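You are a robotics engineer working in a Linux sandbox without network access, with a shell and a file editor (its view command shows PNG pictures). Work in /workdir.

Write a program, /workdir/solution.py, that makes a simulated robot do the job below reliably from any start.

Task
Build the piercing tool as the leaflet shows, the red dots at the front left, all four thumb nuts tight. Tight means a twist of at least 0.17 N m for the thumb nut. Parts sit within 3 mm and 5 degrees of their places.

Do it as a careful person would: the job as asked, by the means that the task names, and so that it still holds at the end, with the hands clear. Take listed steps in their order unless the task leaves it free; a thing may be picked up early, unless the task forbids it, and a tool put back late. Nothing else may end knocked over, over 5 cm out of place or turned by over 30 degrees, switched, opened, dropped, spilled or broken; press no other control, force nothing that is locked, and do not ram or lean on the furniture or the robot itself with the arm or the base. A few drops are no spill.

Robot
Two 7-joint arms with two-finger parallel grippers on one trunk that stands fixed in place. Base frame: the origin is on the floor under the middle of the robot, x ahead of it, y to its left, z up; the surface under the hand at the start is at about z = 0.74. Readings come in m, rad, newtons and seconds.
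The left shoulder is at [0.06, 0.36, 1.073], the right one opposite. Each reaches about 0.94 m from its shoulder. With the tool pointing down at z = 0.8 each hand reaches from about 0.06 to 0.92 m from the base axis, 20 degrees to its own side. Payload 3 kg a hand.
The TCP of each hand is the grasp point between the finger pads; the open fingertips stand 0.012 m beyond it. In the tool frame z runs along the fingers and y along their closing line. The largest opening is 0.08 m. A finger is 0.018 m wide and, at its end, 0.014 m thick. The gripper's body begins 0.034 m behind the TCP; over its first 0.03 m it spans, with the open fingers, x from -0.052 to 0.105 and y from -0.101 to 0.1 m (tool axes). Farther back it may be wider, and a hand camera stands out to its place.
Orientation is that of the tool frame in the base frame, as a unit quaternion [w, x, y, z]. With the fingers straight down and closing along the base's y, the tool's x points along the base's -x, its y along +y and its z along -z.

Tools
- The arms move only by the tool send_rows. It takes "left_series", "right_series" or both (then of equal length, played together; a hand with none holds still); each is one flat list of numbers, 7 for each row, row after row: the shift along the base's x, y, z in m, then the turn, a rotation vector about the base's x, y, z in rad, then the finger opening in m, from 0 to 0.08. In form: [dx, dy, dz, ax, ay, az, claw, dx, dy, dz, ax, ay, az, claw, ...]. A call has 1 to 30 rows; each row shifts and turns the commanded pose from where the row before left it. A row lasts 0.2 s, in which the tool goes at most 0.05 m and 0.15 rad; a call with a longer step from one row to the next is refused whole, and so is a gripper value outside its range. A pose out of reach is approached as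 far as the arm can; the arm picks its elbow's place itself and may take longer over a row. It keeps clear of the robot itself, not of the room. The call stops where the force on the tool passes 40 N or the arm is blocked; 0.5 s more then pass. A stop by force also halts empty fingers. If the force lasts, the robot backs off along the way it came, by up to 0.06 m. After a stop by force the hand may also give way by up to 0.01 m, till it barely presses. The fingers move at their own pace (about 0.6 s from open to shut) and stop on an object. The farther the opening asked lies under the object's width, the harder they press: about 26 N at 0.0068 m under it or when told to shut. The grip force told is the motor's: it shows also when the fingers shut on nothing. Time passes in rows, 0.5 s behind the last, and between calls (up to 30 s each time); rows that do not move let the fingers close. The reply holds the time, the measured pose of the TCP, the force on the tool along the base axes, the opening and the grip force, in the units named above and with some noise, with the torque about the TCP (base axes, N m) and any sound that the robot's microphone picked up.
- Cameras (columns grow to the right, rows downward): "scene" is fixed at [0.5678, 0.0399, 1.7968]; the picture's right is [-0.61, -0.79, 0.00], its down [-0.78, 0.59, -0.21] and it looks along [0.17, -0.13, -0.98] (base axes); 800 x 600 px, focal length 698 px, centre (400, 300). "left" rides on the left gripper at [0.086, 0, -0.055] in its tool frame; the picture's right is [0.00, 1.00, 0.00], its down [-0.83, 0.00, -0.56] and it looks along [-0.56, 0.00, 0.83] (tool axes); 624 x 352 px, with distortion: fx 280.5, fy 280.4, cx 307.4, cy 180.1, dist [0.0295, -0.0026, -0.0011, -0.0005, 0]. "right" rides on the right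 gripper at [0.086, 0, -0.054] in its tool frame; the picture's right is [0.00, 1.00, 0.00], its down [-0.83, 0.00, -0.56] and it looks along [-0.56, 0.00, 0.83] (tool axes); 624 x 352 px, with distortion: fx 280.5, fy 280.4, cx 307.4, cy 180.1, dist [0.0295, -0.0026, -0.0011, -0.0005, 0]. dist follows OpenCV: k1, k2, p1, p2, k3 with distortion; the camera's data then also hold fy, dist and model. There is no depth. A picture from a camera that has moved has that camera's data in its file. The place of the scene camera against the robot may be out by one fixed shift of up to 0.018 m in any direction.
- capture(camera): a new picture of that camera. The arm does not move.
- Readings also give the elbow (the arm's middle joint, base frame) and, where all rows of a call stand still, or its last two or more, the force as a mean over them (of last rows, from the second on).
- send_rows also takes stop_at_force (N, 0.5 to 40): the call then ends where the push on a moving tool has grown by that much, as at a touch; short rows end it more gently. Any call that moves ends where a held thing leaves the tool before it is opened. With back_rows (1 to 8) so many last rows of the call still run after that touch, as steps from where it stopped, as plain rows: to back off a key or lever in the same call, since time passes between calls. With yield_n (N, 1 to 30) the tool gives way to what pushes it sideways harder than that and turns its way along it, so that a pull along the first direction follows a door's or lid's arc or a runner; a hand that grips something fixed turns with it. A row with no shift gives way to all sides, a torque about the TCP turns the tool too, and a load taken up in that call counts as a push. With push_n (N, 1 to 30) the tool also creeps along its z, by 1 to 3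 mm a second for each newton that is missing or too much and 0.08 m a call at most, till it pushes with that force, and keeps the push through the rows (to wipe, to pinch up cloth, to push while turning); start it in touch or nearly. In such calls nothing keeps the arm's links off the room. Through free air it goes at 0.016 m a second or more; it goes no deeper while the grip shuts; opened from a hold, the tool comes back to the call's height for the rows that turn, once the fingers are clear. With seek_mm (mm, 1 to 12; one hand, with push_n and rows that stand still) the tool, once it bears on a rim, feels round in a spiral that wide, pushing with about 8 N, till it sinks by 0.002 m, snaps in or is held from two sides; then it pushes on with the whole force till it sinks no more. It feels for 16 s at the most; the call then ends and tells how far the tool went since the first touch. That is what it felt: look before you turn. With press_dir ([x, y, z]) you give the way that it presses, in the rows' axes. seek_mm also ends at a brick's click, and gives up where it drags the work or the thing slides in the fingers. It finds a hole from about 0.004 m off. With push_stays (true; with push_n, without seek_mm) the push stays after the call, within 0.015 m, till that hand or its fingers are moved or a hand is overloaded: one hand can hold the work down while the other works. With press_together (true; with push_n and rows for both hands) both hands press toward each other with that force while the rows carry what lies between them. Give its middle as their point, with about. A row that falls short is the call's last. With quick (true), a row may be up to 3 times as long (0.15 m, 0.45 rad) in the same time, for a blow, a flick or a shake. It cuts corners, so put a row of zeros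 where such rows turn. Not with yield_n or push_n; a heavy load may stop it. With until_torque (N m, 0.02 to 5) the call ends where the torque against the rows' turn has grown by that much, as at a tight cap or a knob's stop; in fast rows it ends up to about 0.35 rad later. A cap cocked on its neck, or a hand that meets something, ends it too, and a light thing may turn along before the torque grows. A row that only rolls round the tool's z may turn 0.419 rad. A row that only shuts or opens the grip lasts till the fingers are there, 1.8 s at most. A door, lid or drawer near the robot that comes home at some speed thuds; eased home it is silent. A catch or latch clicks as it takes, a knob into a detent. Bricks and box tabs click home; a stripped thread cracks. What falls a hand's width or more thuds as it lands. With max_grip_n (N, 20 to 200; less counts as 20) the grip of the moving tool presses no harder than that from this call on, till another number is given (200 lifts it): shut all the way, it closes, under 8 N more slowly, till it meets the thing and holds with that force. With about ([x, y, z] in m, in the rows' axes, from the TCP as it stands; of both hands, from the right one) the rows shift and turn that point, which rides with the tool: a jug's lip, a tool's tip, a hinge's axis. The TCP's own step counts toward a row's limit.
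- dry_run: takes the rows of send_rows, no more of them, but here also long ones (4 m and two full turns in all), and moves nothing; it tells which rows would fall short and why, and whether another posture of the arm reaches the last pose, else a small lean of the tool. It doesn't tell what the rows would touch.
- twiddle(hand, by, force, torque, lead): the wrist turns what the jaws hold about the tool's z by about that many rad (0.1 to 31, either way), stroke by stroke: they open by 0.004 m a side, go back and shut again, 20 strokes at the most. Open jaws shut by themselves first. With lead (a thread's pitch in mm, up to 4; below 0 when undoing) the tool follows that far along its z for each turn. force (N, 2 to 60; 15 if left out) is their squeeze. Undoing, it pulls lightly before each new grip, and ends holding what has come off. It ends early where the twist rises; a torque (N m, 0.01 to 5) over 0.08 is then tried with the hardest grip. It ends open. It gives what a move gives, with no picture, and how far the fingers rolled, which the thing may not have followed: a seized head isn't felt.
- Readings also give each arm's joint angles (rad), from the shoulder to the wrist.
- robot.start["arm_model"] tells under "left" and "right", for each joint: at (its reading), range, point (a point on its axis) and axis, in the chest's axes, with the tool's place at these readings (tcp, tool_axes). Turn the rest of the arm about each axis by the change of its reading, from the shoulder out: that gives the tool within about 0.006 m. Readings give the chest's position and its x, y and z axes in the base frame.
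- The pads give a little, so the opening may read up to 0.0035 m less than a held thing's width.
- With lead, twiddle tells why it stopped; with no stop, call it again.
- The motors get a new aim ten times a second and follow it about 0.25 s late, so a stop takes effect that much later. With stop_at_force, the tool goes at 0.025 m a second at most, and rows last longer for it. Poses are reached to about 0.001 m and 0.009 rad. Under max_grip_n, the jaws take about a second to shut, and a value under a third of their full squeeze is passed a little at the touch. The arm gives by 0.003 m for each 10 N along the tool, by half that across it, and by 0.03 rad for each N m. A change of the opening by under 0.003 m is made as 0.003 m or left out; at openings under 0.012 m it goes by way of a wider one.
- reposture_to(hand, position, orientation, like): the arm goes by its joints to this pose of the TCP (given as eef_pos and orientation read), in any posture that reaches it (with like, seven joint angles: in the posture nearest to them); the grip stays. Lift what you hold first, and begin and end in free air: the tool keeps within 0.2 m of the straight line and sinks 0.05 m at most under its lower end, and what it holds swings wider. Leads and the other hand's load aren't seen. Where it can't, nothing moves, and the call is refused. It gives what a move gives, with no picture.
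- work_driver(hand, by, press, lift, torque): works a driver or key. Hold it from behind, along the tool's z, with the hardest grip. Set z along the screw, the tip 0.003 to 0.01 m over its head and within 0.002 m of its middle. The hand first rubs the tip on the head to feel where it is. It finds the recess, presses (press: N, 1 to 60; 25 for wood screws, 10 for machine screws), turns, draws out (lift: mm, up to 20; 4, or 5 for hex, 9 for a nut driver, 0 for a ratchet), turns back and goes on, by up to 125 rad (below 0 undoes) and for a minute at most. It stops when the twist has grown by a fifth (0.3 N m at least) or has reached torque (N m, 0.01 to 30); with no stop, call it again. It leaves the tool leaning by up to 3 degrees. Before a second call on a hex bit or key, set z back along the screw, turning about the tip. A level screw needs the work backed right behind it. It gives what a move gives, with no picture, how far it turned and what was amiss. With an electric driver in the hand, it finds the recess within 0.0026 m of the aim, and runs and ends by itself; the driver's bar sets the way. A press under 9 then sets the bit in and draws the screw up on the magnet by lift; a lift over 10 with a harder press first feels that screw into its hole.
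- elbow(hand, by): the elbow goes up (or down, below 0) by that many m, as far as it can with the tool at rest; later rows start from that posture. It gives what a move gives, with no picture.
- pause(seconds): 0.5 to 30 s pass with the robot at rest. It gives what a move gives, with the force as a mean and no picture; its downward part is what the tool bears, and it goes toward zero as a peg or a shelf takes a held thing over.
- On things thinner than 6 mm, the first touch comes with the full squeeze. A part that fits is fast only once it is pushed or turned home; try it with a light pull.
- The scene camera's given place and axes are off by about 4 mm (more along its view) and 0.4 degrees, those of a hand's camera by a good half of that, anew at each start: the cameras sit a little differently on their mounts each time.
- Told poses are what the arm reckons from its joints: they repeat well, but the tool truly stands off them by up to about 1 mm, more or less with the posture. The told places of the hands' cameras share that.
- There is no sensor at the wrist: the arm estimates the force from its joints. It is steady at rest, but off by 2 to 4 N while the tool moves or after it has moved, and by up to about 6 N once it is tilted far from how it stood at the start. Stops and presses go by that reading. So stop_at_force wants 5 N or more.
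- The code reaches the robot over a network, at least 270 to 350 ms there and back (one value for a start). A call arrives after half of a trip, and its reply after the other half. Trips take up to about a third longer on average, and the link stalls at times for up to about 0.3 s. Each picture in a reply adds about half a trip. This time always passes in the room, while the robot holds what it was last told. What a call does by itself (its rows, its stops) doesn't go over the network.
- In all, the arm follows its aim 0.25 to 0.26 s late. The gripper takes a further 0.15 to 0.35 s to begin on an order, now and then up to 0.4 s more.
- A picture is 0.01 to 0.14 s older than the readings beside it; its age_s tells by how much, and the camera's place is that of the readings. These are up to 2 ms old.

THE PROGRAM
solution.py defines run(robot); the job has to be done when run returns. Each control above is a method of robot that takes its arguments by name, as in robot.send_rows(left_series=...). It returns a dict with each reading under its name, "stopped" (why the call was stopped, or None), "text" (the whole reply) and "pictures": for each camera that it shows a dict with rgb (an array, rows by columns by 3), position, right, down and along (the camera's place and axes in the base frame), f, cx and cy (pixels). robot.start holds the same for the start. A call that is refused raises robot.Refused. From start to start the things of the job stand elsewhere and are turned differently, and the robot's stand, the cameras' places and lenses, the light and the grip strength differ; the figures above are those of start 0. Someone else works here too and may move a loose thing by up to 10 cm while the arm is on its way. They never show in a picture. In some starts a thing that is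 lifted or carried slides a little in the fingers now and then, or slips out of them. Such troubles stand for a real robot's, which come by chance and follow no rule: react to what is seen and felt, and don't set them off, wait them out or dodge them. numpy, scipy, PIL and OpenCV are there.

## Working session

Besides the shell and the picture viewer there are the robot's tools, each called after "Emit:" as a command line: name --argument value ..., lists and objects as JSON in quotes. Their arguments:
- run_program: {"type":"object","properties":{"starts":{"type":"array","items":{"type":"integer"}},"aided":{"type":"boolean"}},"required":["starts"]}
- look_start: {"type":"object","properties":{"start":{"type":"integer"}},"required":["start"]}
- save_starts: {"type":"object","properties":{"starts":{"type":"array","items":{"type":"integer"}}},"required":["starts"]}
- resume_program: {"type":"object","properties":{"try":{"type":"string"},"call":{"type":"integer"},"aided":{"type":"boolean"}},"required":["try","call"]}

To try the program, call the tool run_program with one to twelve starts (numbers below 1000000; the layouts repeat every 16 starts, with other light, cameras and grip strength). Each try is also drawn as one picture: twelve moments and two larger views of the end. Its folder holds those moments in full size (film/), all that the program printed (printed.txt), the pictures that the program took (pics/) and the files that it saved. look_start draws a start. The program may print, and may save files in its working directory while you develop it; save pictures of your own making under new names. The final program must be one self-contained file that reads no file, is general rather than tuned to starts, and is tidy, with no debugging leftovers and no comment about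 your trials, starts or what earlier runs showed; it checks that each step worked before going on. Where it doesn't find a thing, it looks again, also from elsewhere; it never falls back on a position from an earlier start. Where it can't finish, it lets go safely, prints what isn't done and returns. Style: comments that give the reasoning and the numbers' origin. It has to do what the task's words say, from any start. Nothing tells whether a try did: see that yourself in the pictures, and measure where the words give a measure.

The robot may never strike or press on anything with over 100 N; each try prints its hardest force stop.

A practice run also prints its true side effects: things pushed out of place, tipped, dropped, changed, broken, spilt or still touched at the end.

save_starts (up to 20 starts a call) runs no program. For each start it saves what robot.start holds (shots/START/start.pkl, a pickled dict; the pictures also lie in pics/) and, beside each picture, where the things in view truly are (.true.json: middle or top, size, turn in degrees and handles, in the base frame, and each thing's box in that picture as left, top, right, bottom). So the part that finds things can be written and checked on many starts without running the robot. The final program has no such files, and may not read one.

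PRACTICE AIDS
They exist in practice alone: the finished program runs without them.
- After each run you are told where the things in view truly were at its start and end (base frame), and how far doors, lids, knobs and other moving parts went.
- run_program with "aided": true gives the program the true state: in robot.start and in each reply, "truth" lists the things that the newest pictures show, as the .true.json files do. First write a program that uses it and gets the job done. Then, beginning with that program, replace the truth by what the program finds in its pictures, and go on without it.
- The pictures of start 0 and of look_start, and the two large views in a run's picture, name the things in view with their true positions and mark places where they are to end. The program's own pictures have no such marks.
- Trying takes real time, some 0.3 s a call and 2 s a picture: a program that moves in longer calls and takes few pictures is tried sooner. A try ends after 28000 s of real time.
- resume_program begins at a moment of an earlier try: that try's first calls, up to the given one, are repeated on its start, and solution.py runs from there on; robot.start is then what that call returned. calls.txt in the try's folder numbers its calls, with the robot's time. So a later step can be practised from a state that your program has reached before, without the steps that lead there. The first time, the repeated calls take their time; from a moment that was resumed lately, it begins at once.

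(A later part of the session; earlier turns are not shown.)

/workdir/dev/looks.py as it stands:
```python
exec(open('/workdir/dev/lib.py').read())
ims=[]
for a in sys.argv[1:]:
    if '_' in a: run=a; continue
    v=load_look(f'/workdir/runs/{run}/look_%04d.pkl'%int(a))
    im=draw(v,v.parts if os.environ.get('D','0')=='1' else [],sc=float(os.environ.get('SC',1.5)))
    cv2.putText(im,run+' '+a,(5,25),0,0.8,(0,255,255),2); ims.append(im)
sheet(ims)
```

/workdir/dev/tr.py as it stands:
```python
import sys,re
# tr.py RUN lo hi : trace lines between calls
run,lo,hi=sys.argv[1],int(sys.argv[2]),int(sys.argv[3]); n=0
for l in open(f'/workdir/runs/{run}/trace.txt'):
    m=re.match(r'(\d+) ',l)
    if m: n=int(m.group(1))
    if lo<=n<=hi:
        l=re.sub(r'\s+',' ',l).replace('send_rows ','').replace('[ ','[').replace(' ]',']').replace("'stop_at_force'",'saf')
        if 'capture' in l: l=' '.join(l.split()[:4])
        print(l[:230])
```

Emit:
run_program --starts '[33,35,36,37,38,39,40,41,42,43]' --aided true

```text
start 33: the program ran to its end; ended at 786 s after 402 calls; force stops 0; side effects: none; picture: runs/033_start33/film.png
truly, at the start (base frame, m): bolster middle [0.769, -0.139, 0.796], turned -98.0 degrees; die plate middle [0.914, -0.234, 0.747], turned -79.0 degrees; small die button middle [0.799, 0.204, 0.751], turned -110.0 degrees; small punch middle [0.897, 0.12, 0.773], turned -71.0 degrees; medium die button middle [0.779, 0.028, 0.751], turned -67.0 degrees; medium punch middle [0.913, 0.073, 0.773], turned -71.0 degrees; large die button middle [0.795, 0.143, 0.751], turned -108.0 degrees; large punch middle [0.88, 0.167, 0.773], turned -71.0 degrees; spacer middle [0.636, 0.066, 0.746], turned -78.0 degrees; spacer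 middle [0.695, 0.069, 0.746], turned -72.0 degrees; stripper plate middle [0.788, -0.355, 0.745], turned -76.0 degrees; die spring middle [0.656, 0.237, 0.77], turned -64.0 degrees; die spring middle [0.73, 0.219, 0.77], turned -105.0 degrees; punch holder middle [0.719, -0.5, 0.761], turned -17.0 degrees; backing plate middle [0.641, -0.363, 0.75], turned -75.0 degrees; thumb nut middle [0.594, -0.089, 0.747], turned -96.0 degrees
truly, at the end (base frame, m): bolster middle [0.769, -0.139, 0.796], turned -98.0 degrees; die plate middle [0.914, -0.234, 0.747], turned -79.0 degrees; small die button middle [0.826, 0.201, 0.747], turned -100.0 degrees; small punch middle [0.897, 0.12, 0.773], turned -71.0 degrees; medium die button middle [0.773, 0.031, 0.751], turned -70.0 degrees; medium punch middle [0.913, 0.073, 0.773], turned -71.0 degrees; large die button middle [0.794, 0.143, 0.751], turned -108.0 degrees; large punch middle [0.88, 0.167, 0.773], turned -71.0 degrees; spacer middle [0.635, 0.067, 0.746], turned -78.0 degrees; spacer middle [0.695, 0.069, 0.746], turned -72.0 degrees; stripper plate middle [0.793, -0.353, 0.745], turned -76.0 degrees; die spring middle [0.62, 0.251, 0.755], turned -110.0 degrees; die spring middle [0.728, 0.223, 0.77], turned -109.0 degrees; punch holder middle [0.719, -0.501, 0.761], turned -17.0 degrees; backing plate middle [0.641, -0.362, 0.75], turned -74.0 degrees; thumb nut middle [0.595, -0.088, 0.747], turned -96.0 degrees
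SLIP carry 0 thumb nut t 96 after None hand [ 655. -169.  775.] rests None call 47
SLIP carry 3 die spring t 205 after 1.8 hand [656. 237. 920.] rests [620. 251. 755.  90.] call 105
SLIP carry 8 small die button t 387 after 1.5 hand [798. 205. 843.] rests [826. 201. 747.  90.] call 202
setback 8 the thumb nut is not where it was
  then not found: die spring, small die button
SLIP carry 13 stripper plate t 620 after 1.7 hand [ 789. -355.  857.] rests [ 793. -353.  745.    0.] call 327
SLIP carry 16 medium die button t 742 after 11.7 hand [777.  30. 788.] rests [773.  31. 751.   0.] call 383
carries 17

start 35: the program ran to its end; ended at 837 s after 421 calls; force stops 0; side effects: none; picture: runs/033_start35/film.png
truly, at the start (base frame, m): bolster middle [0.786, -0.113, 0.796], turned -78.0 degrees; die plate middle [0.868, -0.35, 0.747], turned -73.0 degrees; small die button middle [0.803, 0.177, 0.751], turned -92.0 degrees; small punch middle [0.854, 0.165, 0.773], turned -87.0 degrees; medium die button middle [0.67, 0.033, 0.751], turned -70.0 degrees; medium punch middle [0.857, 0.115, 0.773], turned -87.0 degrees; large die button middle [0.764, 0.133, 0.751], turned -64.0 degrees; large punch middle [0.852, 0.215, 0.773], turned -87.0 degrees; spacer middle [0.698, 0.083, 0.746], turned -119.0 degrees; spacer middle [0.635, 0.098, 0.746], turned -98.0 degrees; stripper plate middle [0.715, -0.337, 0.745], turned -99.0 degrees; die spring middle [0.717, 0.246, 0.77], turned -94.0 degrees; die spring middle [0.782, 0.257, 0.77], turned -78.0 degrees; punch holder middle [0.695, -0.458, 0.761], turned 4.0 degrees; backing plate middle [0.603, -0.332, 0.75], turned -94.0 degrees; thumb nut middle [0.647, -0.021, 0.747], turned -64.0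 degrees
truly, at the end (base frame, m): bolster middle [0.786, -0.113, 0.796], turned -78.0 degrees; die plate middle [0.868, -0.35, 0.747], turned -73.0 degrees; small die button middle [0.803, 0.177, 0.751], turned -92.0 degrees; small punch middle [0.854, 0.165, 0.773], turned -87.0 degrees; medium die button middle [0.671, 0.034, 0.751], turned -70.0 degrees; medium punch middle [0.857, 0.116, 0.773], turned -87.0 degrees; large die button middle [0.762, 0.134, 0.751], turned -65.0 degrees; large punch middle [0.852, 0.215, 0.773], turned -87.0 degrees; spacer middle [0.699, 0.081, 0.746], turned -119.0 degrees; spacer middle [0.635, 0.098, 0.746], turned -98.0 degrees; stripper plate middle [0.717, -0.34, 0.745], turned -99.0 degrees; die spring middle [0.733, 0.3, 0.755], turned -19.0 degrees; die spring middle [0.783, 0.257, 0.77], turned -78.0 degrees; punch holder middle [0.695, -0.457, 0.761], turned 4.0 degrees; backing plate middle [0.603, -0.332, 0.75], turned -94.0 degrees; thumb nut middle [0.648, -0.021, 0.747], turned -61.0 degrees
SLIP carry 7 punch holder t 365 after None hand [ 693. -457.  769.] rests [ 695. -457.  761.    0.] call 190
SLIP carry 11 die spring t 536 after 10.9 hand [717. 245. 872.] rests [733. 300. 755.  90.] call 270
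carries 19

start 36: the program ran to its end; ended at 894 s after 444 calls; force stops 0; side effects: none; picture: runs/033_start36/film.png
truly, at the start (base frame, m): bolster middle [0.752, -0.096, 0.796], turned -93.0 degrees; die plate middle [0.865, -0.299, 0.747], turned -74.0 degrees; small die button middle [0.66, 0.177, 0.751], turned -114.0 degrees; small punch middle [0.851, 0.026, 0.773], turned -84.0 degrees; medium die button middle [0.78, 0.077, 0.751], turned -112.0 degrees; medium punch middle [0.856, -0.024, 0.773], turned -84.0 degrees; large die button middle [0.849, 0.152, 0.751], turned -101.0 degrees; large punch middle [0.845, 0.076, 0.773], turned -84.0 degrees; spacer middle [0.583, -0.036, 0.746], turned -125.0 degrees; spacer middle [0.608, 0.103, 0.746], turned -89.0 degrees; stripper plate middle [0.782, -0.32, 0.745], turned -98.0 degrees; die spring middle [0.615, 0.17, 0.77], turned -78.0 degrees; die spring middle [0.731, 0.185, 0.77], turned -67.0 degrees; punch holder middle [0.822, -0.51, 0.761], turned 28.0 degrees; backing plate middle [0.686, -0.342, 0.75], turned -105.0 degrees; thumb nut middle [0.668, 0.03, 0.747], turned -123.0 degrees
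truly, at the end (base frame, m): bolster middle [0.752, -0.096, 0.796], turned -93.0 degrees; die plate middle [0.865, -0.299, 0.747], turned -74.0 degrees; small die button middle [0.638, 0.124, 0.751], turned -118.0 degrees; small punch middle [0.851, 0.026, 0.773], turned -84.0 degrees; medium die button middle [0.782, 0.078, 0.751], turned -111.0 degrees; medium punch middle [0.855, -0.024, 0.773], turned -84.0 degrees; large die button middle [0.849, 0.153, 0.751], turned -100.0 degrees; large punch middle [0.845, 0.076, 0.773], turned -84.0 degrees; spacer middle [0.582, -0.034, 0.746], turned -125.0 degrees; spacer middle [0.608, 0.103, 0.746], turned -89.0 degrees; stripper plate middle [0.782, -0.322, 0.745], turned -98.0 degrees; die spring middle [0.616, 0.169, 0.77], turned -75.0 degrees; die spring middle [0.732, 0.189, 0.77], turned -67.0 degrees; punch holder middle [0.822, -0.51, 0.761], turned 28.0 degrees; backing plate middle [0.686, -0.343, 0.75], turned -106.0 degrees; thumb nut middle [0.669, 0.029, 0.747], turned -123.0 degrees
setback 8 the small die button is not where it was
carries 19

start 37: the program crashed; ended at 180 s after 81 calls; force stops 0; side effects: press button medium is still touched; picture: runs/033_start37/film.png
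truly, at the start (base frame, m): bolster middle [0.765, -0.135, 0.796], turned -104.0 degrees; die plate middle [0.901, -0.229, 0.747], turned -110.0 degrees; small die button middle [0.815, 0.198, 0.751], turned -90.0 degrees; small punch middle [0.879, 0.108, 0.773], turned -86.0 degrees; medium die button middle [0.817, 0.088, 0.751], turned -80.0 degrees; medium punch middle [0.883, 0.059, 0.773], turned -86.0 degrees; large die button middle [0.791, 0.029, 0.751], turned -57.0 degrees; large punch middle [0.876, 0.158, 0.773], turned -86.0 degrees; spacer middle [0.748, 0.092, 0.746], turned -101.0 degrees; spacer middle [0.584, 0.05, 0.746], turned -55.0 degrees; stripper plate middle [0.765, -0.374, 0.745], turned -121.0 degrees; die spring middle [0.691, 0.173, 0.77], turned -113.0 degrees; die spring middle [0.785, 0.25, 0.77], turned -63.0 degrees; punch holder middle [0.726, -0.511, 0.761], turned 15.0 degrees; backing plate middle [0.626, -0.362, 0.75], turned -109.0 degrees; thumb nut middle [0.667, -0.008, 0.747], turned -77.0 degrees
truly, at the end (base frame, m): bolster middle [0.765, -0.135, 0.796], turned -104.0 degrees; die plate middle [0.901, -0.229, 0.747], turned -110.0 degrees; small die button middle [0.815, 0.198, 0.751], turned -90.0 degrees; small punch middle [0.879, 0.108, 0.773], turned -86.0 degrees; medium die button middle [0.756, 0.037, 0.886], turned -80.0 degrees; medium punch middle [0.883, 0.059, 0.773], turned -86.0 degrees; large die button middle [0.791, 0.029, 0.751], turned -57.0 degrees; large punch middle [0.876, 0.158, 0.773], turned -86.0 degrees; spacer middle [0.748, 0.092, 0.746], turned -101.0 degrees; spacer middle [0.584, 0.05, 0.746], turned -55.0 degrees; stripper plate middle [0.765, -0.374, 0.745], turned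 -121.0 degrees; die spring middle [0.691, 0.173, 0.77], turned -113.0 degrees; die spring middle [0.785, 0.25, 0.77], turned -63.0 degrees; punch holder middle [0.726, -0.511, 0.761], turned 15.0 degrees; backing plate middle [0.586, -0.428, 0.75], turned -108.0 degrees; thumb nut middle [0.667, -0.008, 0.747], turned -77.0 degrees
setback 3 the medium die button does not show between the fingers
Traceback (most recent call last):
  File "solution.py", line 1597, in run
    job.measure_grip(arm,arm.look())
    ~~~~~~~~~~~~~~~~^^^^^^^^^^^^^^^^
  File "solution.py", line 1540, in w
    r=fn(self,*a,**k)
  File "solution.py", line 977, in measure_grip
    raise Setback(f"the {part.name} does not show between the fingers")
<run_path>.Setback: the medium die button does not show between the fingers

During handling of the above exception, another exception occurred:

Traceback (most recent call last):
  File "solution.py", line 1613, in run
    job.let_go(arm); job.survey()
    ~~~~~~~~~~^^^^^
  File "solution.py", line 1540, in w
    r=fn(self,*a,**k)
  File "solution.py", line 1441, in let_go
    for spot in self.free_spots(part, arm):
                ~~~~~~~~~~~~~~~^^^^^^^^^^^
  File "solution.py", line 1066, in free_spots
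    to_area = floor_plan([Part(BOLSTER, self.site), *self.stand_way(), *keep_off])
  File "solution.py", line 701, in floor_plan
    corners = carry(part.pose, np.vstack(part.shape.hulls))[:, :2] - AREA_LOW
              ~~~~~^^^^^^^^^^^^^^^^^^^^^^^^^^^^^^^^^^^^^^^^
  File "solution.py", line 59, in carry
    return np.asarray(points, float) @ pose[:3, :3].T + pose[:3, 3]
                                       ~~~~^^^^^^^^
TypeError: 'NoneType' object is not subscriptable

start 38: the program crashed; ended at 191 s after 83 calls; force stops 1, the hardest at 40 N; side effects: press button medium is still touched; picture: runs/033_start38/film.png
truly, at the start (base frame, m): bolster middle [0.773, -0.11, 0.796], turned -73.0 degrees; die plate middle [0.93, -0.307, 0.747], turned -87.0 degrees; small die button middle [0.753, 0.143, 0.751], turned -58.0 degrees; small punch middle [0.911, 0.161, 0.773], turned -127.0 degrees; medium die button middle [0.803, 0.048, 0.751], turned -101.0 degrees; medium punch middle [0.881, 0.121, 0.773], turned -127.0 degrees; large die button middle [0.648, 0.003, 0.751], turned -87.0 degrees; large punch middle [0.941, 0.201, 0.773], turned -127.0 degrees; spacer middle [0.804, 0.11, 0.746], turned -88.0 degrees; spacer middle [0.697, 0.073, 0.746], turned -91.0 degrees; stripper plate middle [0.816, -0.345, 0.745], turned -82.0 degrees; die spring middle [0.598, 0.227, 0.77], turned -76.0 degrees; die spring middle [0.741, 0.232, 0.77], turned -110.0 degrees; punch holder middle [0.751, -0.479, 0.761], turned 2.0 degrees; backing plate middle [0.713, -0.339, 0.75], turned -87.0 degrees; thumb nut middle [0.614, -0.041, 0.747], turned -74.0 degrees
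truly, at the end (base frame, m): bolster middle [0.773, -0.11, 0.796], turned -73.0 degrees; die plate middle [0.93, -0.307, 0.747], turned -87.0 degrees; small die button middle [0.753, 0.143, 0.751], turned -58.0 degrees; small punch middle [0.911, 0.161, 0.773], turned -127.0 degrees; medium die button middle [0.743, -0.001, 0.885], turned -101.0 degrees; medium punch middle [0.881, 0.121, 0.773], turned -127.0 degrees; large die button middle [0.648, 0.003, 0.751], turned -87.0 degrees; large punch middle [0.941, 0.201, 0.773], turned -127.0 degrees; spacer middle [0.804, 0.11, 0.746], turned -88.0 degrees; spacer middle [0.697, 0.073, 0.746], turned -91.0 degrees; stripper plate middle [0.816, -0.345, 0.745], turned -82.0 degrees; die spring middle [0.598, 0.227, 0.77], turned -76.0 degrees; die spring middle [0.741, 0.232, 0.77], turned -110.0 degrees; punch holder middle [0.751, -0.479, 0.761], turned 2.0 degrees; backing plate middle [0.713, -0.339, 0.75], turned -87.0 degrees; thumb nut middle [0.614, -0.041, 0.747], turned -74.0 degrees
STOP 82 stopped in row 5 (left hand): the force on the tool passed its limit at 40 N (the readings are from after the 
setback 3 the left arm did not get to its goal (stopped in row 5 (left hand): the force on the tool passed its limit at 40 N (the readings are from after the stop); the commanded pose is now the measured one)
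Traceback (most recent call last):
  File "solution.py", line 1596, in run
    job.travel(arm,tool)
    ~~~~~~~~~~^^^^^^^^^^
  File "solution.py", line 798, in travel
    raise Setback(f"the {arm.side} arm did not get to its goal ({stopped})")
<run_path>.Setback: the left arm did not get to its goal (stopped in row 5 (left hand): the force on the tool passed its limit at 40 N (the readings are from after the stop); the commanded pose is now the measured one)

During handling of the above exception, another exception occurred:

Traceback (most recent call last):
  File "solution.py", line 1613, in run
    job.let_go(arm); job.survey()
    ~~~~~~~~~~^^^^^
  File "solution.py", line 1540, in w
    r=fn(self,*a,**k)
  File "solution.py", line 1441, in let_go
    for spot in self.free_spots(part, arm):
                ~~~~~~~~~~~~~~~^^^^^^^^^^^
  File "solution.py", line 1066, in free_spots
    to_area = floor_plan([Part(BOLSTER, self.site), *self.stand_way(), *keep_off])
  File "solution.py", line 701, in floor_plan
    corners = carry(part.pose, np.vstack(part.shape.hulls))[:, :2] - AREA_LOW
              ~~~~~^^^^^^^^^^^^^^^^^^^^^^^^^^^^^^^^^^^^^^^^
  File "solution.py", line 59, in carry
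    return np.asarray(points, float) @ pose[:3, :3].T + pose[:3, 3]
                                       ~~~~^^^^^^^^
TypeError: 'NoneType' object is not subscriptable

start 39: the program ran to its end; ended at 914 s after 444 calls; force stops 0; side effects: none; picture: runs/033_start39/film.png
truly, at the start (base frame, m): bolster middle [0.797, -0.103, 0.796], turned -61.0 degrees; die plate middle [0.868, -0.315, 0.747], turned -84.0 degrees; small die button middle [0.672, 0.067, 0.751], turned -92.0 degrees; small punch middle [0.868, 0.134, 0.773], turned -96.0 degrees; medium die button middle [0.744, 0.095, 0.751], turned -89.0 degrees; medium punch middle [0.863, 0.085, 0.773], turned -96.0 degrees; large die button middle [0.771, 0.136, 0.751], turned -56.0 degrees; large punch middle [0.873, 0.184, 0.773], turned -96.0 degrees; spacer middle [0.735, 0.048, 0.746], turned -110.0 degrees; spacer middle [0.665, 0.158, 0.746], turned -89.0 degrees; stripper plate middle [0.763, -0.317, 0.745], turned -110.0 degrees; die spring middle [0.653, 0.107, 0.77], turned -93.0 degrees; die spring middle [0.8, 0.252, 0.77], turned -95.0 degrees; punch holder middle [0.821, -0.483, 0.761], turned -18.0 degrees; backing plate middle [0.639, -0.307, 0.75], turned -87.0 degrees; thumb nut middle [0.622, -0.025, 0.747], turned -62.0 degrees
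truly, at the end (base frame, m): bolster middle [0.797, -0.103, 0.796], turned -61.0 degrees; die plate middle [0.868, -0.315, 0.747], turned -84.0 degrees; small die button middle [0.672, 0.067, 0.751], turned -92.0 degrees; small punch middle [0.868, 0.134, 0.773], turned -96.0 degrees; medium die button middle [0.742, 0.094, 0.751], turned -85.0 degrees; medium punch middle [0.862, 0.084, 0.773], turned -96.0 degrees; large die button middle [0.807, 0.183, 0.751], turned -56.0 degrees; large punch middle [0.872, 0.184, 0.773], turned -96.0 degrees; spacer middle [0.735, 0.048, 0.746], turned -110.0 degrees; spacer middle [0.662, 0.155, 0.746], turned -88.0 degrees; stripper plate middle [0.764, -0.317, 0.745], turned -110.0 degrees; die spring middle [0.652, 0.11, 0.77], turned -94.0 degrees; die spring middle [0.801, 0.252, 0.77], turned -95.0 degrees; punch holder middle [0.821, -0.483, 0.761], turned -17.0 degrees; backing plate middle [0.64, -0.306, 0.75], turned -86.0 degrees; thumb nut middle [0.623, -0.025, 0.747], turned -65.0 degrees
setback 8 the small die button is not where it was
SLIP carry 10 die spring t 559 after None hand [801. 251. 816.] rests [801. 252. 770.   0.] call 274
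setback 10 the large die button is not where it was
SLIP carry 16 medium die button t 860 after 12.2 hand [744.  93. 775.] rests [742.  94. 751.   0.] call 425
carries 17

start 40: the program ran to its end; ended at 803 s after 413 calls; force stops 0; side effects: none; picture: runs/033_start40/film.png
truly, at the start (base frame, m): bolster middle [0.755, -0.094, 0.796], turned -100.0 degrees; die plate middle [0.895, -0.211, 0.747], turned -103.0 degrees; small die button middle [0.673, 0.057, 0.751], turned -58.0 degrees; small punch middle [0.88, 0.047, 0.773], turned -101.0 degrees; medium die button middle [0.79, 0.077, 0.751], turned -89.0 degrees; medium punch middle [0.87, -0.002, 0.773], turned -101.0 degrees; large die button middle [0.812, 0.126, 0.751], turned -95.0 degrees; large punch middle [0.89, 0.096, 0.773], turned -101.0 degrees; spacer middle [0.754, 0.123, 0.746], turned -99.0 degrees; spacer middle [0.647, 0.131, 0.746], turned -77.0 degrees; stripper plate middle [0.77, -0.367, 0.745], turned -94.0 degrees; die spring middle [0.834, 0.2, 0.77], turned -51.0 degrees; die spring middle [0.708, 0.175, 0.77], turned -114.0 degrees; punch holder middle [0.776, -0.514, 0.761], turned -19.0 degrees; backing plate middle [0.642, -0.36, 0.75], turned -101.0 degrees; thumb nut middle [0.618, -0.129, 0.747], turned -68.0 degrees
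truly, at the end (base frame, m): bolster middle [0.755, -0.094, 0.796], turned -100.0 degrees; die plate middle [0.895, -0.211, 0.747], turned -103.0 degrees; small die button middle [0.673, 0.055, 0.751], turned -59.0 degrees; small punch middle [0.88, 0.047, 0.773], turned -101.0 degrees; medium die button middle [0.791, 0.077, 0.751], turned -88.0 degrees; medium punch middle [0.87, -0.002, 0.773], turned -101.0 degrees; large die button middle [0.813, 0.124, 0.751], turned -95.0 degrees; large punch middle [0.89, 0.096, 0.773], turned -101.0 degrees; spacer middle [0.754, 0.123, 0.746], turned -99.0 degrees; spacer middle [0.648, 0.127, 0.746], turned -77.0 degrees; stripper plate middle [0.772, -0.367, 0.745], turned -94.0 degrees; die spring middle [0.833, 0.202, 0.77], turned -56.0 degrees; die spring middle [0.708, 0.175, 0.77], turned -114.0 degrees; punch holder middle [0.777, -0.513, 0.761], turned -18.0 degrees; backing plate middle [0.601, -0.44, 0.75], turned -105.0 degrees; thumb nut middle [0.618, -0.129, 0.747], turned -68.0 degrees
setback 5 the backing plate is not where it was
SLIP carry 16 backing plate t 705 after 0.9 hand [ 604. -437.  778.] rests [ 601. -440.  750.    0.] call 375
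carries 18

start 41: the program ran to its end; ended at 721 s after 364 calls; force stops 0; side effects: none; picture: runs/033_start41/film.png
truly, at the start (base frame, m): bolster middle [0.823, -0.123, 0.796], turned -83.0 degrees; die plate middle [0.923, -0.347, 0.747], turned -82.0 degrees; small die button middle [0.776, 0.069, 0.751], turned -101.0 degrees; small punch middle [0.898, 0.128, 0.773], turned -73.0 degrees; medium die button middle [0.702, 0.015, 0.751], turned -99.0 degrees; medium punch middle [0.912, 0.08, 0.773], turned -73.0 degrees; large die button middle [0.82, 0.151, 0.751], turned -66.0 degrees; large punch middle [0.883, 0.176, 0.773], turned -73.0 degrees; spacer middle [0.624, 0.012, 0.746], turned -57.0 degrees; spacer middle [0.741, 0.131, 0.746], turned -56.0 degrees; stripper plate middle [0.854, -0.338, 0.745], turned -87.0 degrees; die spring middle [0.709, 0.257, 0.77], turned -119.0 degrees; die spring middle [0.647, 0.223, 0.77], turned -64.0 degrees; punch holder middle [0.793, -0.51, 0.761], turned 24.0 degrees; backing plate middle [0.666, -0.351, 0.75], turned -111.0 degrees; thumb nut middle [0.621, -0.144, 0.747], turned -99.0 degrees
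truly, at the end (base frame, m): bolster middle [0.823, -0.123, 0.796], turned -83.0 degrees; die plate middle [0.923, -0.347, 0.747], turned -82.0 degrees; small die button middle [0.776, 0.07, 0.751], turned -101.0 degrees; small punch middle [0.898, 0.128, 0.773], turned -73.0 degrees; medium die button middle [0.702, 0.016, 0.751], turned -100.0 degrees; medium punch middle [0.912, 0.08, 0.773], turned -73.0 degrees; large die button middle [0.821, 0.15, 0.751], turned -66.0 degrees; large punch middle [0.883, 0.176, 0.773], turned -73.0 degrees; spacer middle [0.624, 0.012, 0.746], turned -57.0 degrees; spacer middle [0.743, 0.128, 0.746], turned -56.0 degrees; stripper plate middle [0.854, -0.338, 0.745], turned -87.0 degrees; die spring middle [0.709, 0.258, 0.77], turned -119.0 degrees; die spring middle [0.645, 0.225, 0.77], turned -69.0 degrees; punch holder middle [0.794, -0.511, 0.761], turned 24.0 degrees; backing plate middle [0.668, -0.35, 0.75], turned -111.0 degrees; thumb nut middle [0.621, -0.143, 0.747], turned -99.0 degrees
setback 8 the thumb nut is not where it was
carries 16

start 42: the program crashed; ended at 437 s after 219 calls; force stops 0; side effects: none; picture: runs/033_start42/film.png
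truly, at the start (base frame, m): bolster middle [0.77, -0.12, 0.796], turned -105.0 degrees; die plate middle [0.923, -0.286, 0.747], turned -101.0 degrees; small die button middle [0.673, 0.108, 0.751], turned -85.0 degrees; small punch middle [0.885, 0.131, 0.773], turned -57.0 degrees; medium die button middle [0.784, 0.11, 0.751], turned -120.0 degrees; medium punch middle [0.913, 0.09, 0.773], turned -57.0 degrees; large die button middle [0.718, 0.164, 0.751], turned -85.0 degrees; large punch middle [0.858, 0.173, 0.773], turned -57.0 degrees; spacer middle [0.717, 0.072, 0.746], turned -83.0 degrees; spacer middle [0.667, 0.01, 0.746], turned -77.0 degrees; stripper plate middle [0.785, -0.385, 0.745], turned -84.0 degrees; die spring middle [0.589, 0.144, 0.77], turned -123.0 degrees; die spring middle [0.662, 0.176, 0.77], turned -89.0 degrees; punch holder middle [0.701, -0.51, 0.761], turned 3.0 degrees; backing plate middle [0.634, -0.342, 0.75], turned -89.0 degrees; thumb nut middle [0.628, -0.032, 0.747], turned -89.0 degrees
truly, at the end (base frame, m): bolster middle [0.77, -0.12, 0.796], turned -105.0 degrees; die plate middle [0.923, -0.286, 0.747], turned -101.0 degrees; small die button middle [0.673, 0.107, 0.751], turned -84.0 degrees; small punch middle [0.885, 0.131, 0.773], turned -57.0 degrees; medium die button middle [0.785, 0.111, 0.751], turned -120.0 degrees; medium punch middle [0.913, 0.09, 0.773], turned -57.0 degrees; large die button middle [0.718, 0.164, 0.751], turned -85.0 degrees; large punch middle [0.858, 0.173, 0.773], turned -57.0 degrees; spacer middle [0.718, 0.073, 0.746], turned -84.0 degrees; spacer middle [0.667, 0.01, 0.746], turned -77.0 degrees; stripper plate middle [0.786, -0.384, 0.745], turned -84.0 degrees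; die spring middle [0.589, 0.146, 0.77], turned -124.0 degrees; die spring middle [0.662, 0.176, 0.77], turned -89.0 degrees; punch holder middle [0.702, -0.509, 0.761], turned 2.0 degrees; backing plate middle [0.636, -0.341, 0.75], turned -89.0 degrees; thumb nut middle [0.628, -0.032, 0.747], turned -89.0 degrees
setback 10 the thumb nut does not show between the fingers
Traceback (most recent call last):
  File "solution.py", line 1602, in run
    else: job.put_down(arm,home,plan[1])
          ~~~~~~~~~~~~^^^^^^^^^^^^^^^^^^
  File "solution.py", line 1540, in w
    r=fn(self,*a,**k)
  File "solution.py", line 989, in put_down
    self.measure_grip(arm, arm.look())
    ~~~~~~~~~~~~~~~~~^^^^^^^^^^^^^^^^^
  File "solution.py", line 1540, in w
    r=fn(self,*a,**k)
  File "solution.py", line 977, in measure_grip
    raise Setback(f"the {part.name} does not show between the fingers")
<run_path>.Setback: the thumb nut does not show between the fingers

During handling of the above exception, another exception occurred:

Traceback (most recent call last):
  File "solution.py", line 1613, in run
    job.let_go(arm); job.survey()
    ~~~~~~~~~~^^^^^
  File "solution.py", line 1540, in w
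    r=fn(self,*a,**k)
  File "solution.py", line 1441, in let_go
    for spot in self.free_spots(part, arm):
                ~~~~~~~~~~~~~~~^^^^^^^^^^^
  File "solution.py", line 1066, in free_spots
    to_area = floor_plan([Part(BOLSTER, self.site), *self.stand_way(), *keep_off])
  File "solution.py", line 701, in floor_plan
    corners = carry(part.pose, np.vstack(part.shape.hulls))[:, :2] - AREA_LOW
              ~~~~~^^^^^^^^^^^^^^^^^^^^^^^^^^^^^^^^^^^^^^^^
  File "solution.py", line 59, in carry
    return np.asarray(points, float) @ pose[:3, :3].T + pose[:3, 3]
                                       ~~~~^^^^^^^^
TypeError: 'NoneType' object is not subscriptable

start 43: the program ran to its end; ended at 784 s after 393 calls; force stops 0; side effects: none; picture: runs/033_start43/film.png
truly, at the start (base frame, m): bolster middle [0.814, -0.12, 0.796], turned -68.0 degrees; die plate middle [0.903, -0.364, 0.747], turned -97.0 degrees; small die button middle [0.804, 0.129, 0.751], turned -85.0 degrees; small punch middle [0.907, 0.131, 0.773], turned -85.0 degrees; medium die button middle [0.685, 0.008, 0.751], turned -66.0 degrees; medium punch middle [0.911, 0.081, 0.773], turned -85.0 degrees; large die button middle [0.83, 0.076, 0.751], turned -99.0 degrees; large punch middle [0.902, 0.181, 0.773], turned -85.0 degrees; spacer middle [0.625, 0.023, 0.746], turned -124.0 degrees; spacer middle [0.802, 0.172, 0.746], turned -75.0 degrees; stripper plate middle [0.774, -0.353, 0.745], turned -121.0 degrees; die spring middle [0.603, 0.117, 0.77], turned -106.0 degrees; die spring middle [0.711, 0.205, 0.77], turned -65.0 degrees; punch holder middle [0.821, -0.503, 0.761], turned -4.0 degrees; backing plate middle [0.657, -0.345, 0.75], turned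 -106.0 degrees; thumb nut middle [0.62, -0.031, 0.747], turned -85.0 degrees
truly, at the end (base frame, m): bolster middle [0.814, -0.12, 0.796], turned -68.0 degrees; die plate middle [0.903, -0.364, 0.747], turned -97.0 degrees; small die button middle [0.803, 0.129, 0.751], turned -86.0 degrees; small punch middle [0.907, 0.131, 0.773], turned -85.0 degrees; medium die button middle [0.685, 0.008, 0.751], turned -65.0 degrees; medium punch middle [0.911, 0.081, 0.773], turned -85.0 degrees; large die button middle [0.83, 0.076, 0.751], turned -99.0 degrees; large punch middle [0.902, 0.181, 0.773], turned -85.0 degrees; spacer middle [0.625, 0.023, 0.746], turned -124.0 degrees; spacer middle [0.805, 0.171, 0.746], turned -74.0 degrees; stripper plate middle [0.773, -0.354, 0.745], turned -121.0 degrees; die spring middle [0.602, 0.119, 0.77], turned -106.0 degrees; die spring middle [0.71, 0.207, 0.77], turned -65.0 degrees; punch holder middle [0.822, -0.504, 0.761], turned -4.0 degrees; backing plate middle [0.658, -0.344, 0.75], turned -106.0 degrees; thumb nut middle [0.621, -0.031, 0.747], turned -85.0 degrees
carries 19
```

```bash
cd /workdir; python3 dev/tr.py 033_start38 72 83 | cut -c1-200; echo; python3 dev/tr.py 033_start37 74 83 | cut -c1-200; echo; python3 dev/tr.py 033_start42 205 220 | cut -c1-200; grep -h "grip change" runs/033_*/trace.txt | tr -d '[]' | awk '{m=0; for(i=4;i<=6;i++) if($i>m||-$i>m) m=($i>0?$i:-$i); if(m>1.2||$8>2.5||$8<-2.5) print}' | head -40; grep -h "grip change" runs/033_*/trace.txt | wc -l
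```

```text
72 167.3 r 18 [-416.1 -105.8 271.1] 50.0 -> [399.2 -450.5 1048.4] F [-0.6, 0.0, -1.3] w 49.9 0.1 
73 173.2 l 25 [402.3 -401.61 -227.] 80.0 -> [802.9 46.9 822.5] F [2.3, -0.2, 0.9] w 79.9 0.1 
74 174.6 l 3 [-0.6 1.49 -26.89] 80.0 -> [801.3 47.4 796.] F [3.2, 0.7, 2.4] w 79.9 0.1 
75 174.6 capture l
# support medium die button [0.75 0.89] [801.83 47.83 740.] 
76 176.9 l 1 [0. 0. 0.] 26.0 -> [801.6 47.9 796.1] F [3.6, 0.8, 2.3] w 25.9 0.1 
77 179.5 l 9 [-0.47 -0.56 -30.] 26.0 {saf: 10} -> [801.7 47.2 765.7] F [1.6, 1.2, 1.6] w 25.9 0.1 
78 181.0 l 1 [0. 0. 0.] 0.0 -> [801.8 47.2 765.6] F [1.5, 1.2, 1.4] w 15.1 42.6 
79 182.4 l 3 [0. 0. 15.] 0.0 -> [801.3 47. 780.6] F [3.4, 1.2, 1.2] w 15.1 42.9 
80 184.3 l 5 [0. 0. 115.] 0.0 -> [801.4 47.5 895.6] F [3.5, 1.4, -0.6] w 15.1 42.8 
81 186.0 l 4 [-60. -50. 0.] 0.0 -> [741.2 -2.3 895.7] F [3.7, 2.0, 0.9] w 15.1 43.0 
82 188.0 l 5 [0. 0. -50.] 0.0 -> [741.8 -0.5 864.5] F [4.6, 1.3, 1.1] w 15.1 42.9 stopped in row 5 (left hand): the force on the tool passed its limit at 40 N (the readings are from after the 
# SETBACK the left arm did not get to its goal (stopped in row 5 (left hand): the force on the tool passed its limit at 40 N (the readings are from after the stop); the commanded pose is now the measu
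# let_go ['left'] real 245 
83 190.6 l 9 [0. 0. 35.5] 0.0 {saf: 20} -> [741.7 -0.6 899.7] F [3.8, -0.4, 0.9] w 15.1 43.3 

74 168.4 l 9 [-0.41 -0.39 -30.] 26.0 {saf: 10} -> [815.6 87.4 765.] F [1.3, 0.4, 1.6] w 25.6 0.1 
75 169.4 l 1 [0.64 0.44 0.61] 26.0 -> [815.7 87.4 765.] F [0.0, 1.4, 1.2] w 25.6 0.0 
76 170.8 l 1 [0. 0. 0.] 0.0 -> [816.8 87.6 765.3] F [-0.6, 0.5, 0.3] w 15.4 35.8 
77 172.2 l 3 [0. 0. 15.] 0.0 -> [816.7 87.2 780.3] F [1.1, -0.2, -0.8] w 15.4 36.0 
78 173.8 l 3 [0. 0. 65.] 0.0 -> [816.3 87.6 844.7] F [0.0, -0.5, -0.5] w 15.4 36.7 
79 175.4 l 4 [-60. -50. 0.] 0.0 -> [756.7 37.7 845.7] F [-0.5, 2.5, -1.8] w 15.4 36.0 
80 175.4 capture l
# measure_grip ['left', ''] real 253 
# support medium die button [0.22 0.65] [755.54 37.72 820.35] 
# support medium die button [0.26 0.61] [754.93 37.71 820.] 
# SETBACK the medium die button does not show between the fingers 
# let_go ['left'] real 253 
81 179.5 l 14 [0. 0. 54.3] 0.0 {saf: 20} -> [756.1 37. 900.2] F [0.2, 0.6, -0.7] w 15.4 35.5 

205 413.1 r 3 [0. 0. -32.7] 80.0 -> [611.9 -121.7 790.4] F [0.0, -0.7, 1.8] w 79.9 0.1 
206 413.1 capture r
# support thumb nut [0.59 0.95] [611.81 -123.2 740.] 
207 415.4 r 1 [0. 0. 0.] 35.0 -> [611.6 -122. 790.4] F [0.5, -0.4, 1.9] w 35.1 0.0 
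208 418.1 r 9 [-0.5 0.16 -30.] 35.0 {saf: 10} -> [610.9 -121.8 760.1] F [-0.4, 0.0, 3.0] w 35.1 0.2 
209 419.1 r 1 [0.91 -1.4 0.2] 35.0 -> [611.9 -123.3 760.7] F [-0.3, 0.6, 2.2] w 35.1 0.0 
210 420.5 r 1 [0. 0. 0.] 0.0 -> [611.8 -123.4 760.6] F [-0.4, 0.9, 2.1] w 24.0 26.9 
211 421.9 r 3 [0. 0. 15.] 0.0 -> [612.4 -123.6 775.2] F [-0.4, -0.1, 0.0] w 24.0 27.4 
212 423.7 r 5 [0. 0. 120.3] 0.0 -> [612.1 -123.1 895.2] F [-0.9, -1.1, 0.5] w 24.0 26.4 
213 425.9 r 7 [144.86 -46.64 0.] 0.0 -> [756.5 -170. 895.5] F [-0.9, 0.1, 1.2] w 24.0 27.1 
214 425.9 capture r
# measure_grip ['right', ''] real 454 
# support thumb nut [0.68 0.94] [756.52 -169.85 874.92] 
# support thumb nut [0.69 0.92] [756.8 -169.09 874.54] 
# grip change [0.04 0.03 -0.02] [-0. -1.02 0.] 
215 431.2 r 20 [0. 0. 0.] 0.0 -> [757.4 -170.1 895.7] F [-0.8, -0.1, 2.1] w 24.0 27.3 
# put_down ['right', '', ''] real 458 
216 433.4 r 7 [-144.76 46.83 -64.02] 0.0 -> [611.5 -123. 831.9] F [0.6, -1.1, 1.8] w 24.0 27.3 
217 435.2 r 5 [0. 0. -59.] 0.0 -> [612.3 -123.3 773.3] F [-0.1, -1.3, 2.2] w 24.3 0.6 
218 435.2 capture r
# measure_grip ['right', ''] real 463 
# support thumb nut [0.07 0.22] [612.2 -123.82 752.68] 
# support thumb nut [0.24 0.23] [609.51 -131.13 754.53] 
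# SETBACK the thumb nut does not show between the fingers 
# let_go ['right'] real 463 
219 436.4 r 30 [0. 0. 118.78] 0.0 {saf: 20} -> [612.1 -123. 773.4] F [-0.2, -1.4, 2.1] w 0.0 20.7 stopped in row 1 (right hand): the held thing left the tool; the commanded pose is now the measured on
#   grip change -1.58  0.08  1.87 0.03 2.67 0.  
#   grip change -2.17  0.03 -0.38  0.05 -1.23  0.  
#   grip change  1.22 -0.02  0.17 -0.01  0.26 -0.  
#   grip change -1.27 -0.02 -0.17 -0.01  0.16 -0.  
#   grip change -2.12 -0.12 -0.19  0.34 -1.26  0.01
#   grip change  3.06  0.03 -2.42 -0.    3.24 -0.01
#   grip change  0.68  0.07 -1.37  0.28 -0.64  0.  
#   grip change -1.71  0.08  0.55  0.03 -2.23  0.  
#   grip change -2.24  0.08  1.71  0.02 -2.48  0.  
#   grip change -2.78  0.05  1.89  0.02 -1.73  0.  
#   grip change -1.67 -0.05  1.69 -0.02  2.24  0.  
#   grip change -2.25  0.06  1.41 -0.01 -3.38  0.  
#   grip change -1.89 -0.04 -0.3   0.17 -1.12  0.  
#   grip change -0.03  0.16  4.42  0.06 -0.35 -0.24
#   grip change -1.37 -0.17 -0.09  0.06 -1.22  0.  
#   grip change  1.9   0.02 -0.82  0.    3.77 -0.  
#   grip change -1.73  0.06  1.72  0.03  3.79 -0.  
#   grip change -1.59 -0.01  2.75  0.01  3.29 -0.  
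#   grip change 0.47 0.51 1.36 -0.05  0.26  0.35
#   grip change  4.22  0.02 -3.54 -0.    3.74 -0.  
#   grip change 0.08 0.48 1.99  0.   -0.43  0.03
#   grip change  1.7   0.05 -1.62  0.01 -2.72  0.  
#   grip change -0.11  0.29  3.5  0.01 0.08 0.38
#   grip change  0.79  0.06 -1.64  0.02 -3.06  0.  
#   grip change -6.2  -0.09  2.73  0.02 -3.55  0.01
#   grip change  5.28 -0.05 -3.55  0.43  2.16 -0.01
#   grip change  1.22  0.11 -2.07  0.05 -1.21  0.  
#   grip change  0.79  0.05 -2.05  0.01 -2.12 -0.  
#   grip change  3.26  0.01 -2.13 -0.01 -0.15  0.  
#   grip change -1.05  0.09 -1.46  0.07 -1.12  0.02
#   grip change -1.62 -0.11 -1.13  0.3  -1.34 -0.  
#   grip change -2.24 -0.19 -1.    0.07 -1.63 -0.  
#   grip change  0.64  0.01 -1.06  0.01 -3.81  0.  
#   grip change -1.64  0.01 -1.26  0.25 -1.32  0.01
#   grip change  1.53 -0.    0.26 0.28 0.38 0.01
#   grip change  0.79  0.07 -1.42  0.05 -0.51  0.01
#   grip change  1.79 -0.01 -2.24 -0.01 -1.93  0.  
#   grip change -3.74  0.08  1.58  0.03 -3.18  0.01
#   grip change -2.37  0.06  1.38 -0.   -2.47  0.  
#   grip change -1.67 -0.1  -0.37  0.27 -1.04  0.01
266
```

```bash
cd /workdir && D=1 python3 dev/looks.py 033_start37 81 033_start42 219 214 033_start33 108 2>&1 | tail -1; ls runs/033_start42/look_02* runs/033_start33/look_01[01]* runs/033_start33/look_02[01]*
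```

```text
FileNotFoundError: [Errno 2] No such file or directory: '/workdir/runs/033_start37/look_0081.pkl'
runs/033_start33/look_0101.pkl
runs/033_start33/look_0103.pkl
runs/033_start33/look_0105.pkl
runs/033_start33/look_0109.pkl
runs/033_start33/look_0118.pkl
runs/033_start33/look_0200.pkl
runs/033_start33/look_0202.pkl
runs/033_start33/look_0206.pkl
runs/033_start33/look_0211.pkl
runs/033_start33/look_0213.pkl
runs/033_start33/look_0216.pkl
runs/033_start33/look_0219.pkl
runs/033_start42/look_0206.pkl
runs/033_start42/look_0214.pkl
runs/033_start42/look_0218.pkl
```

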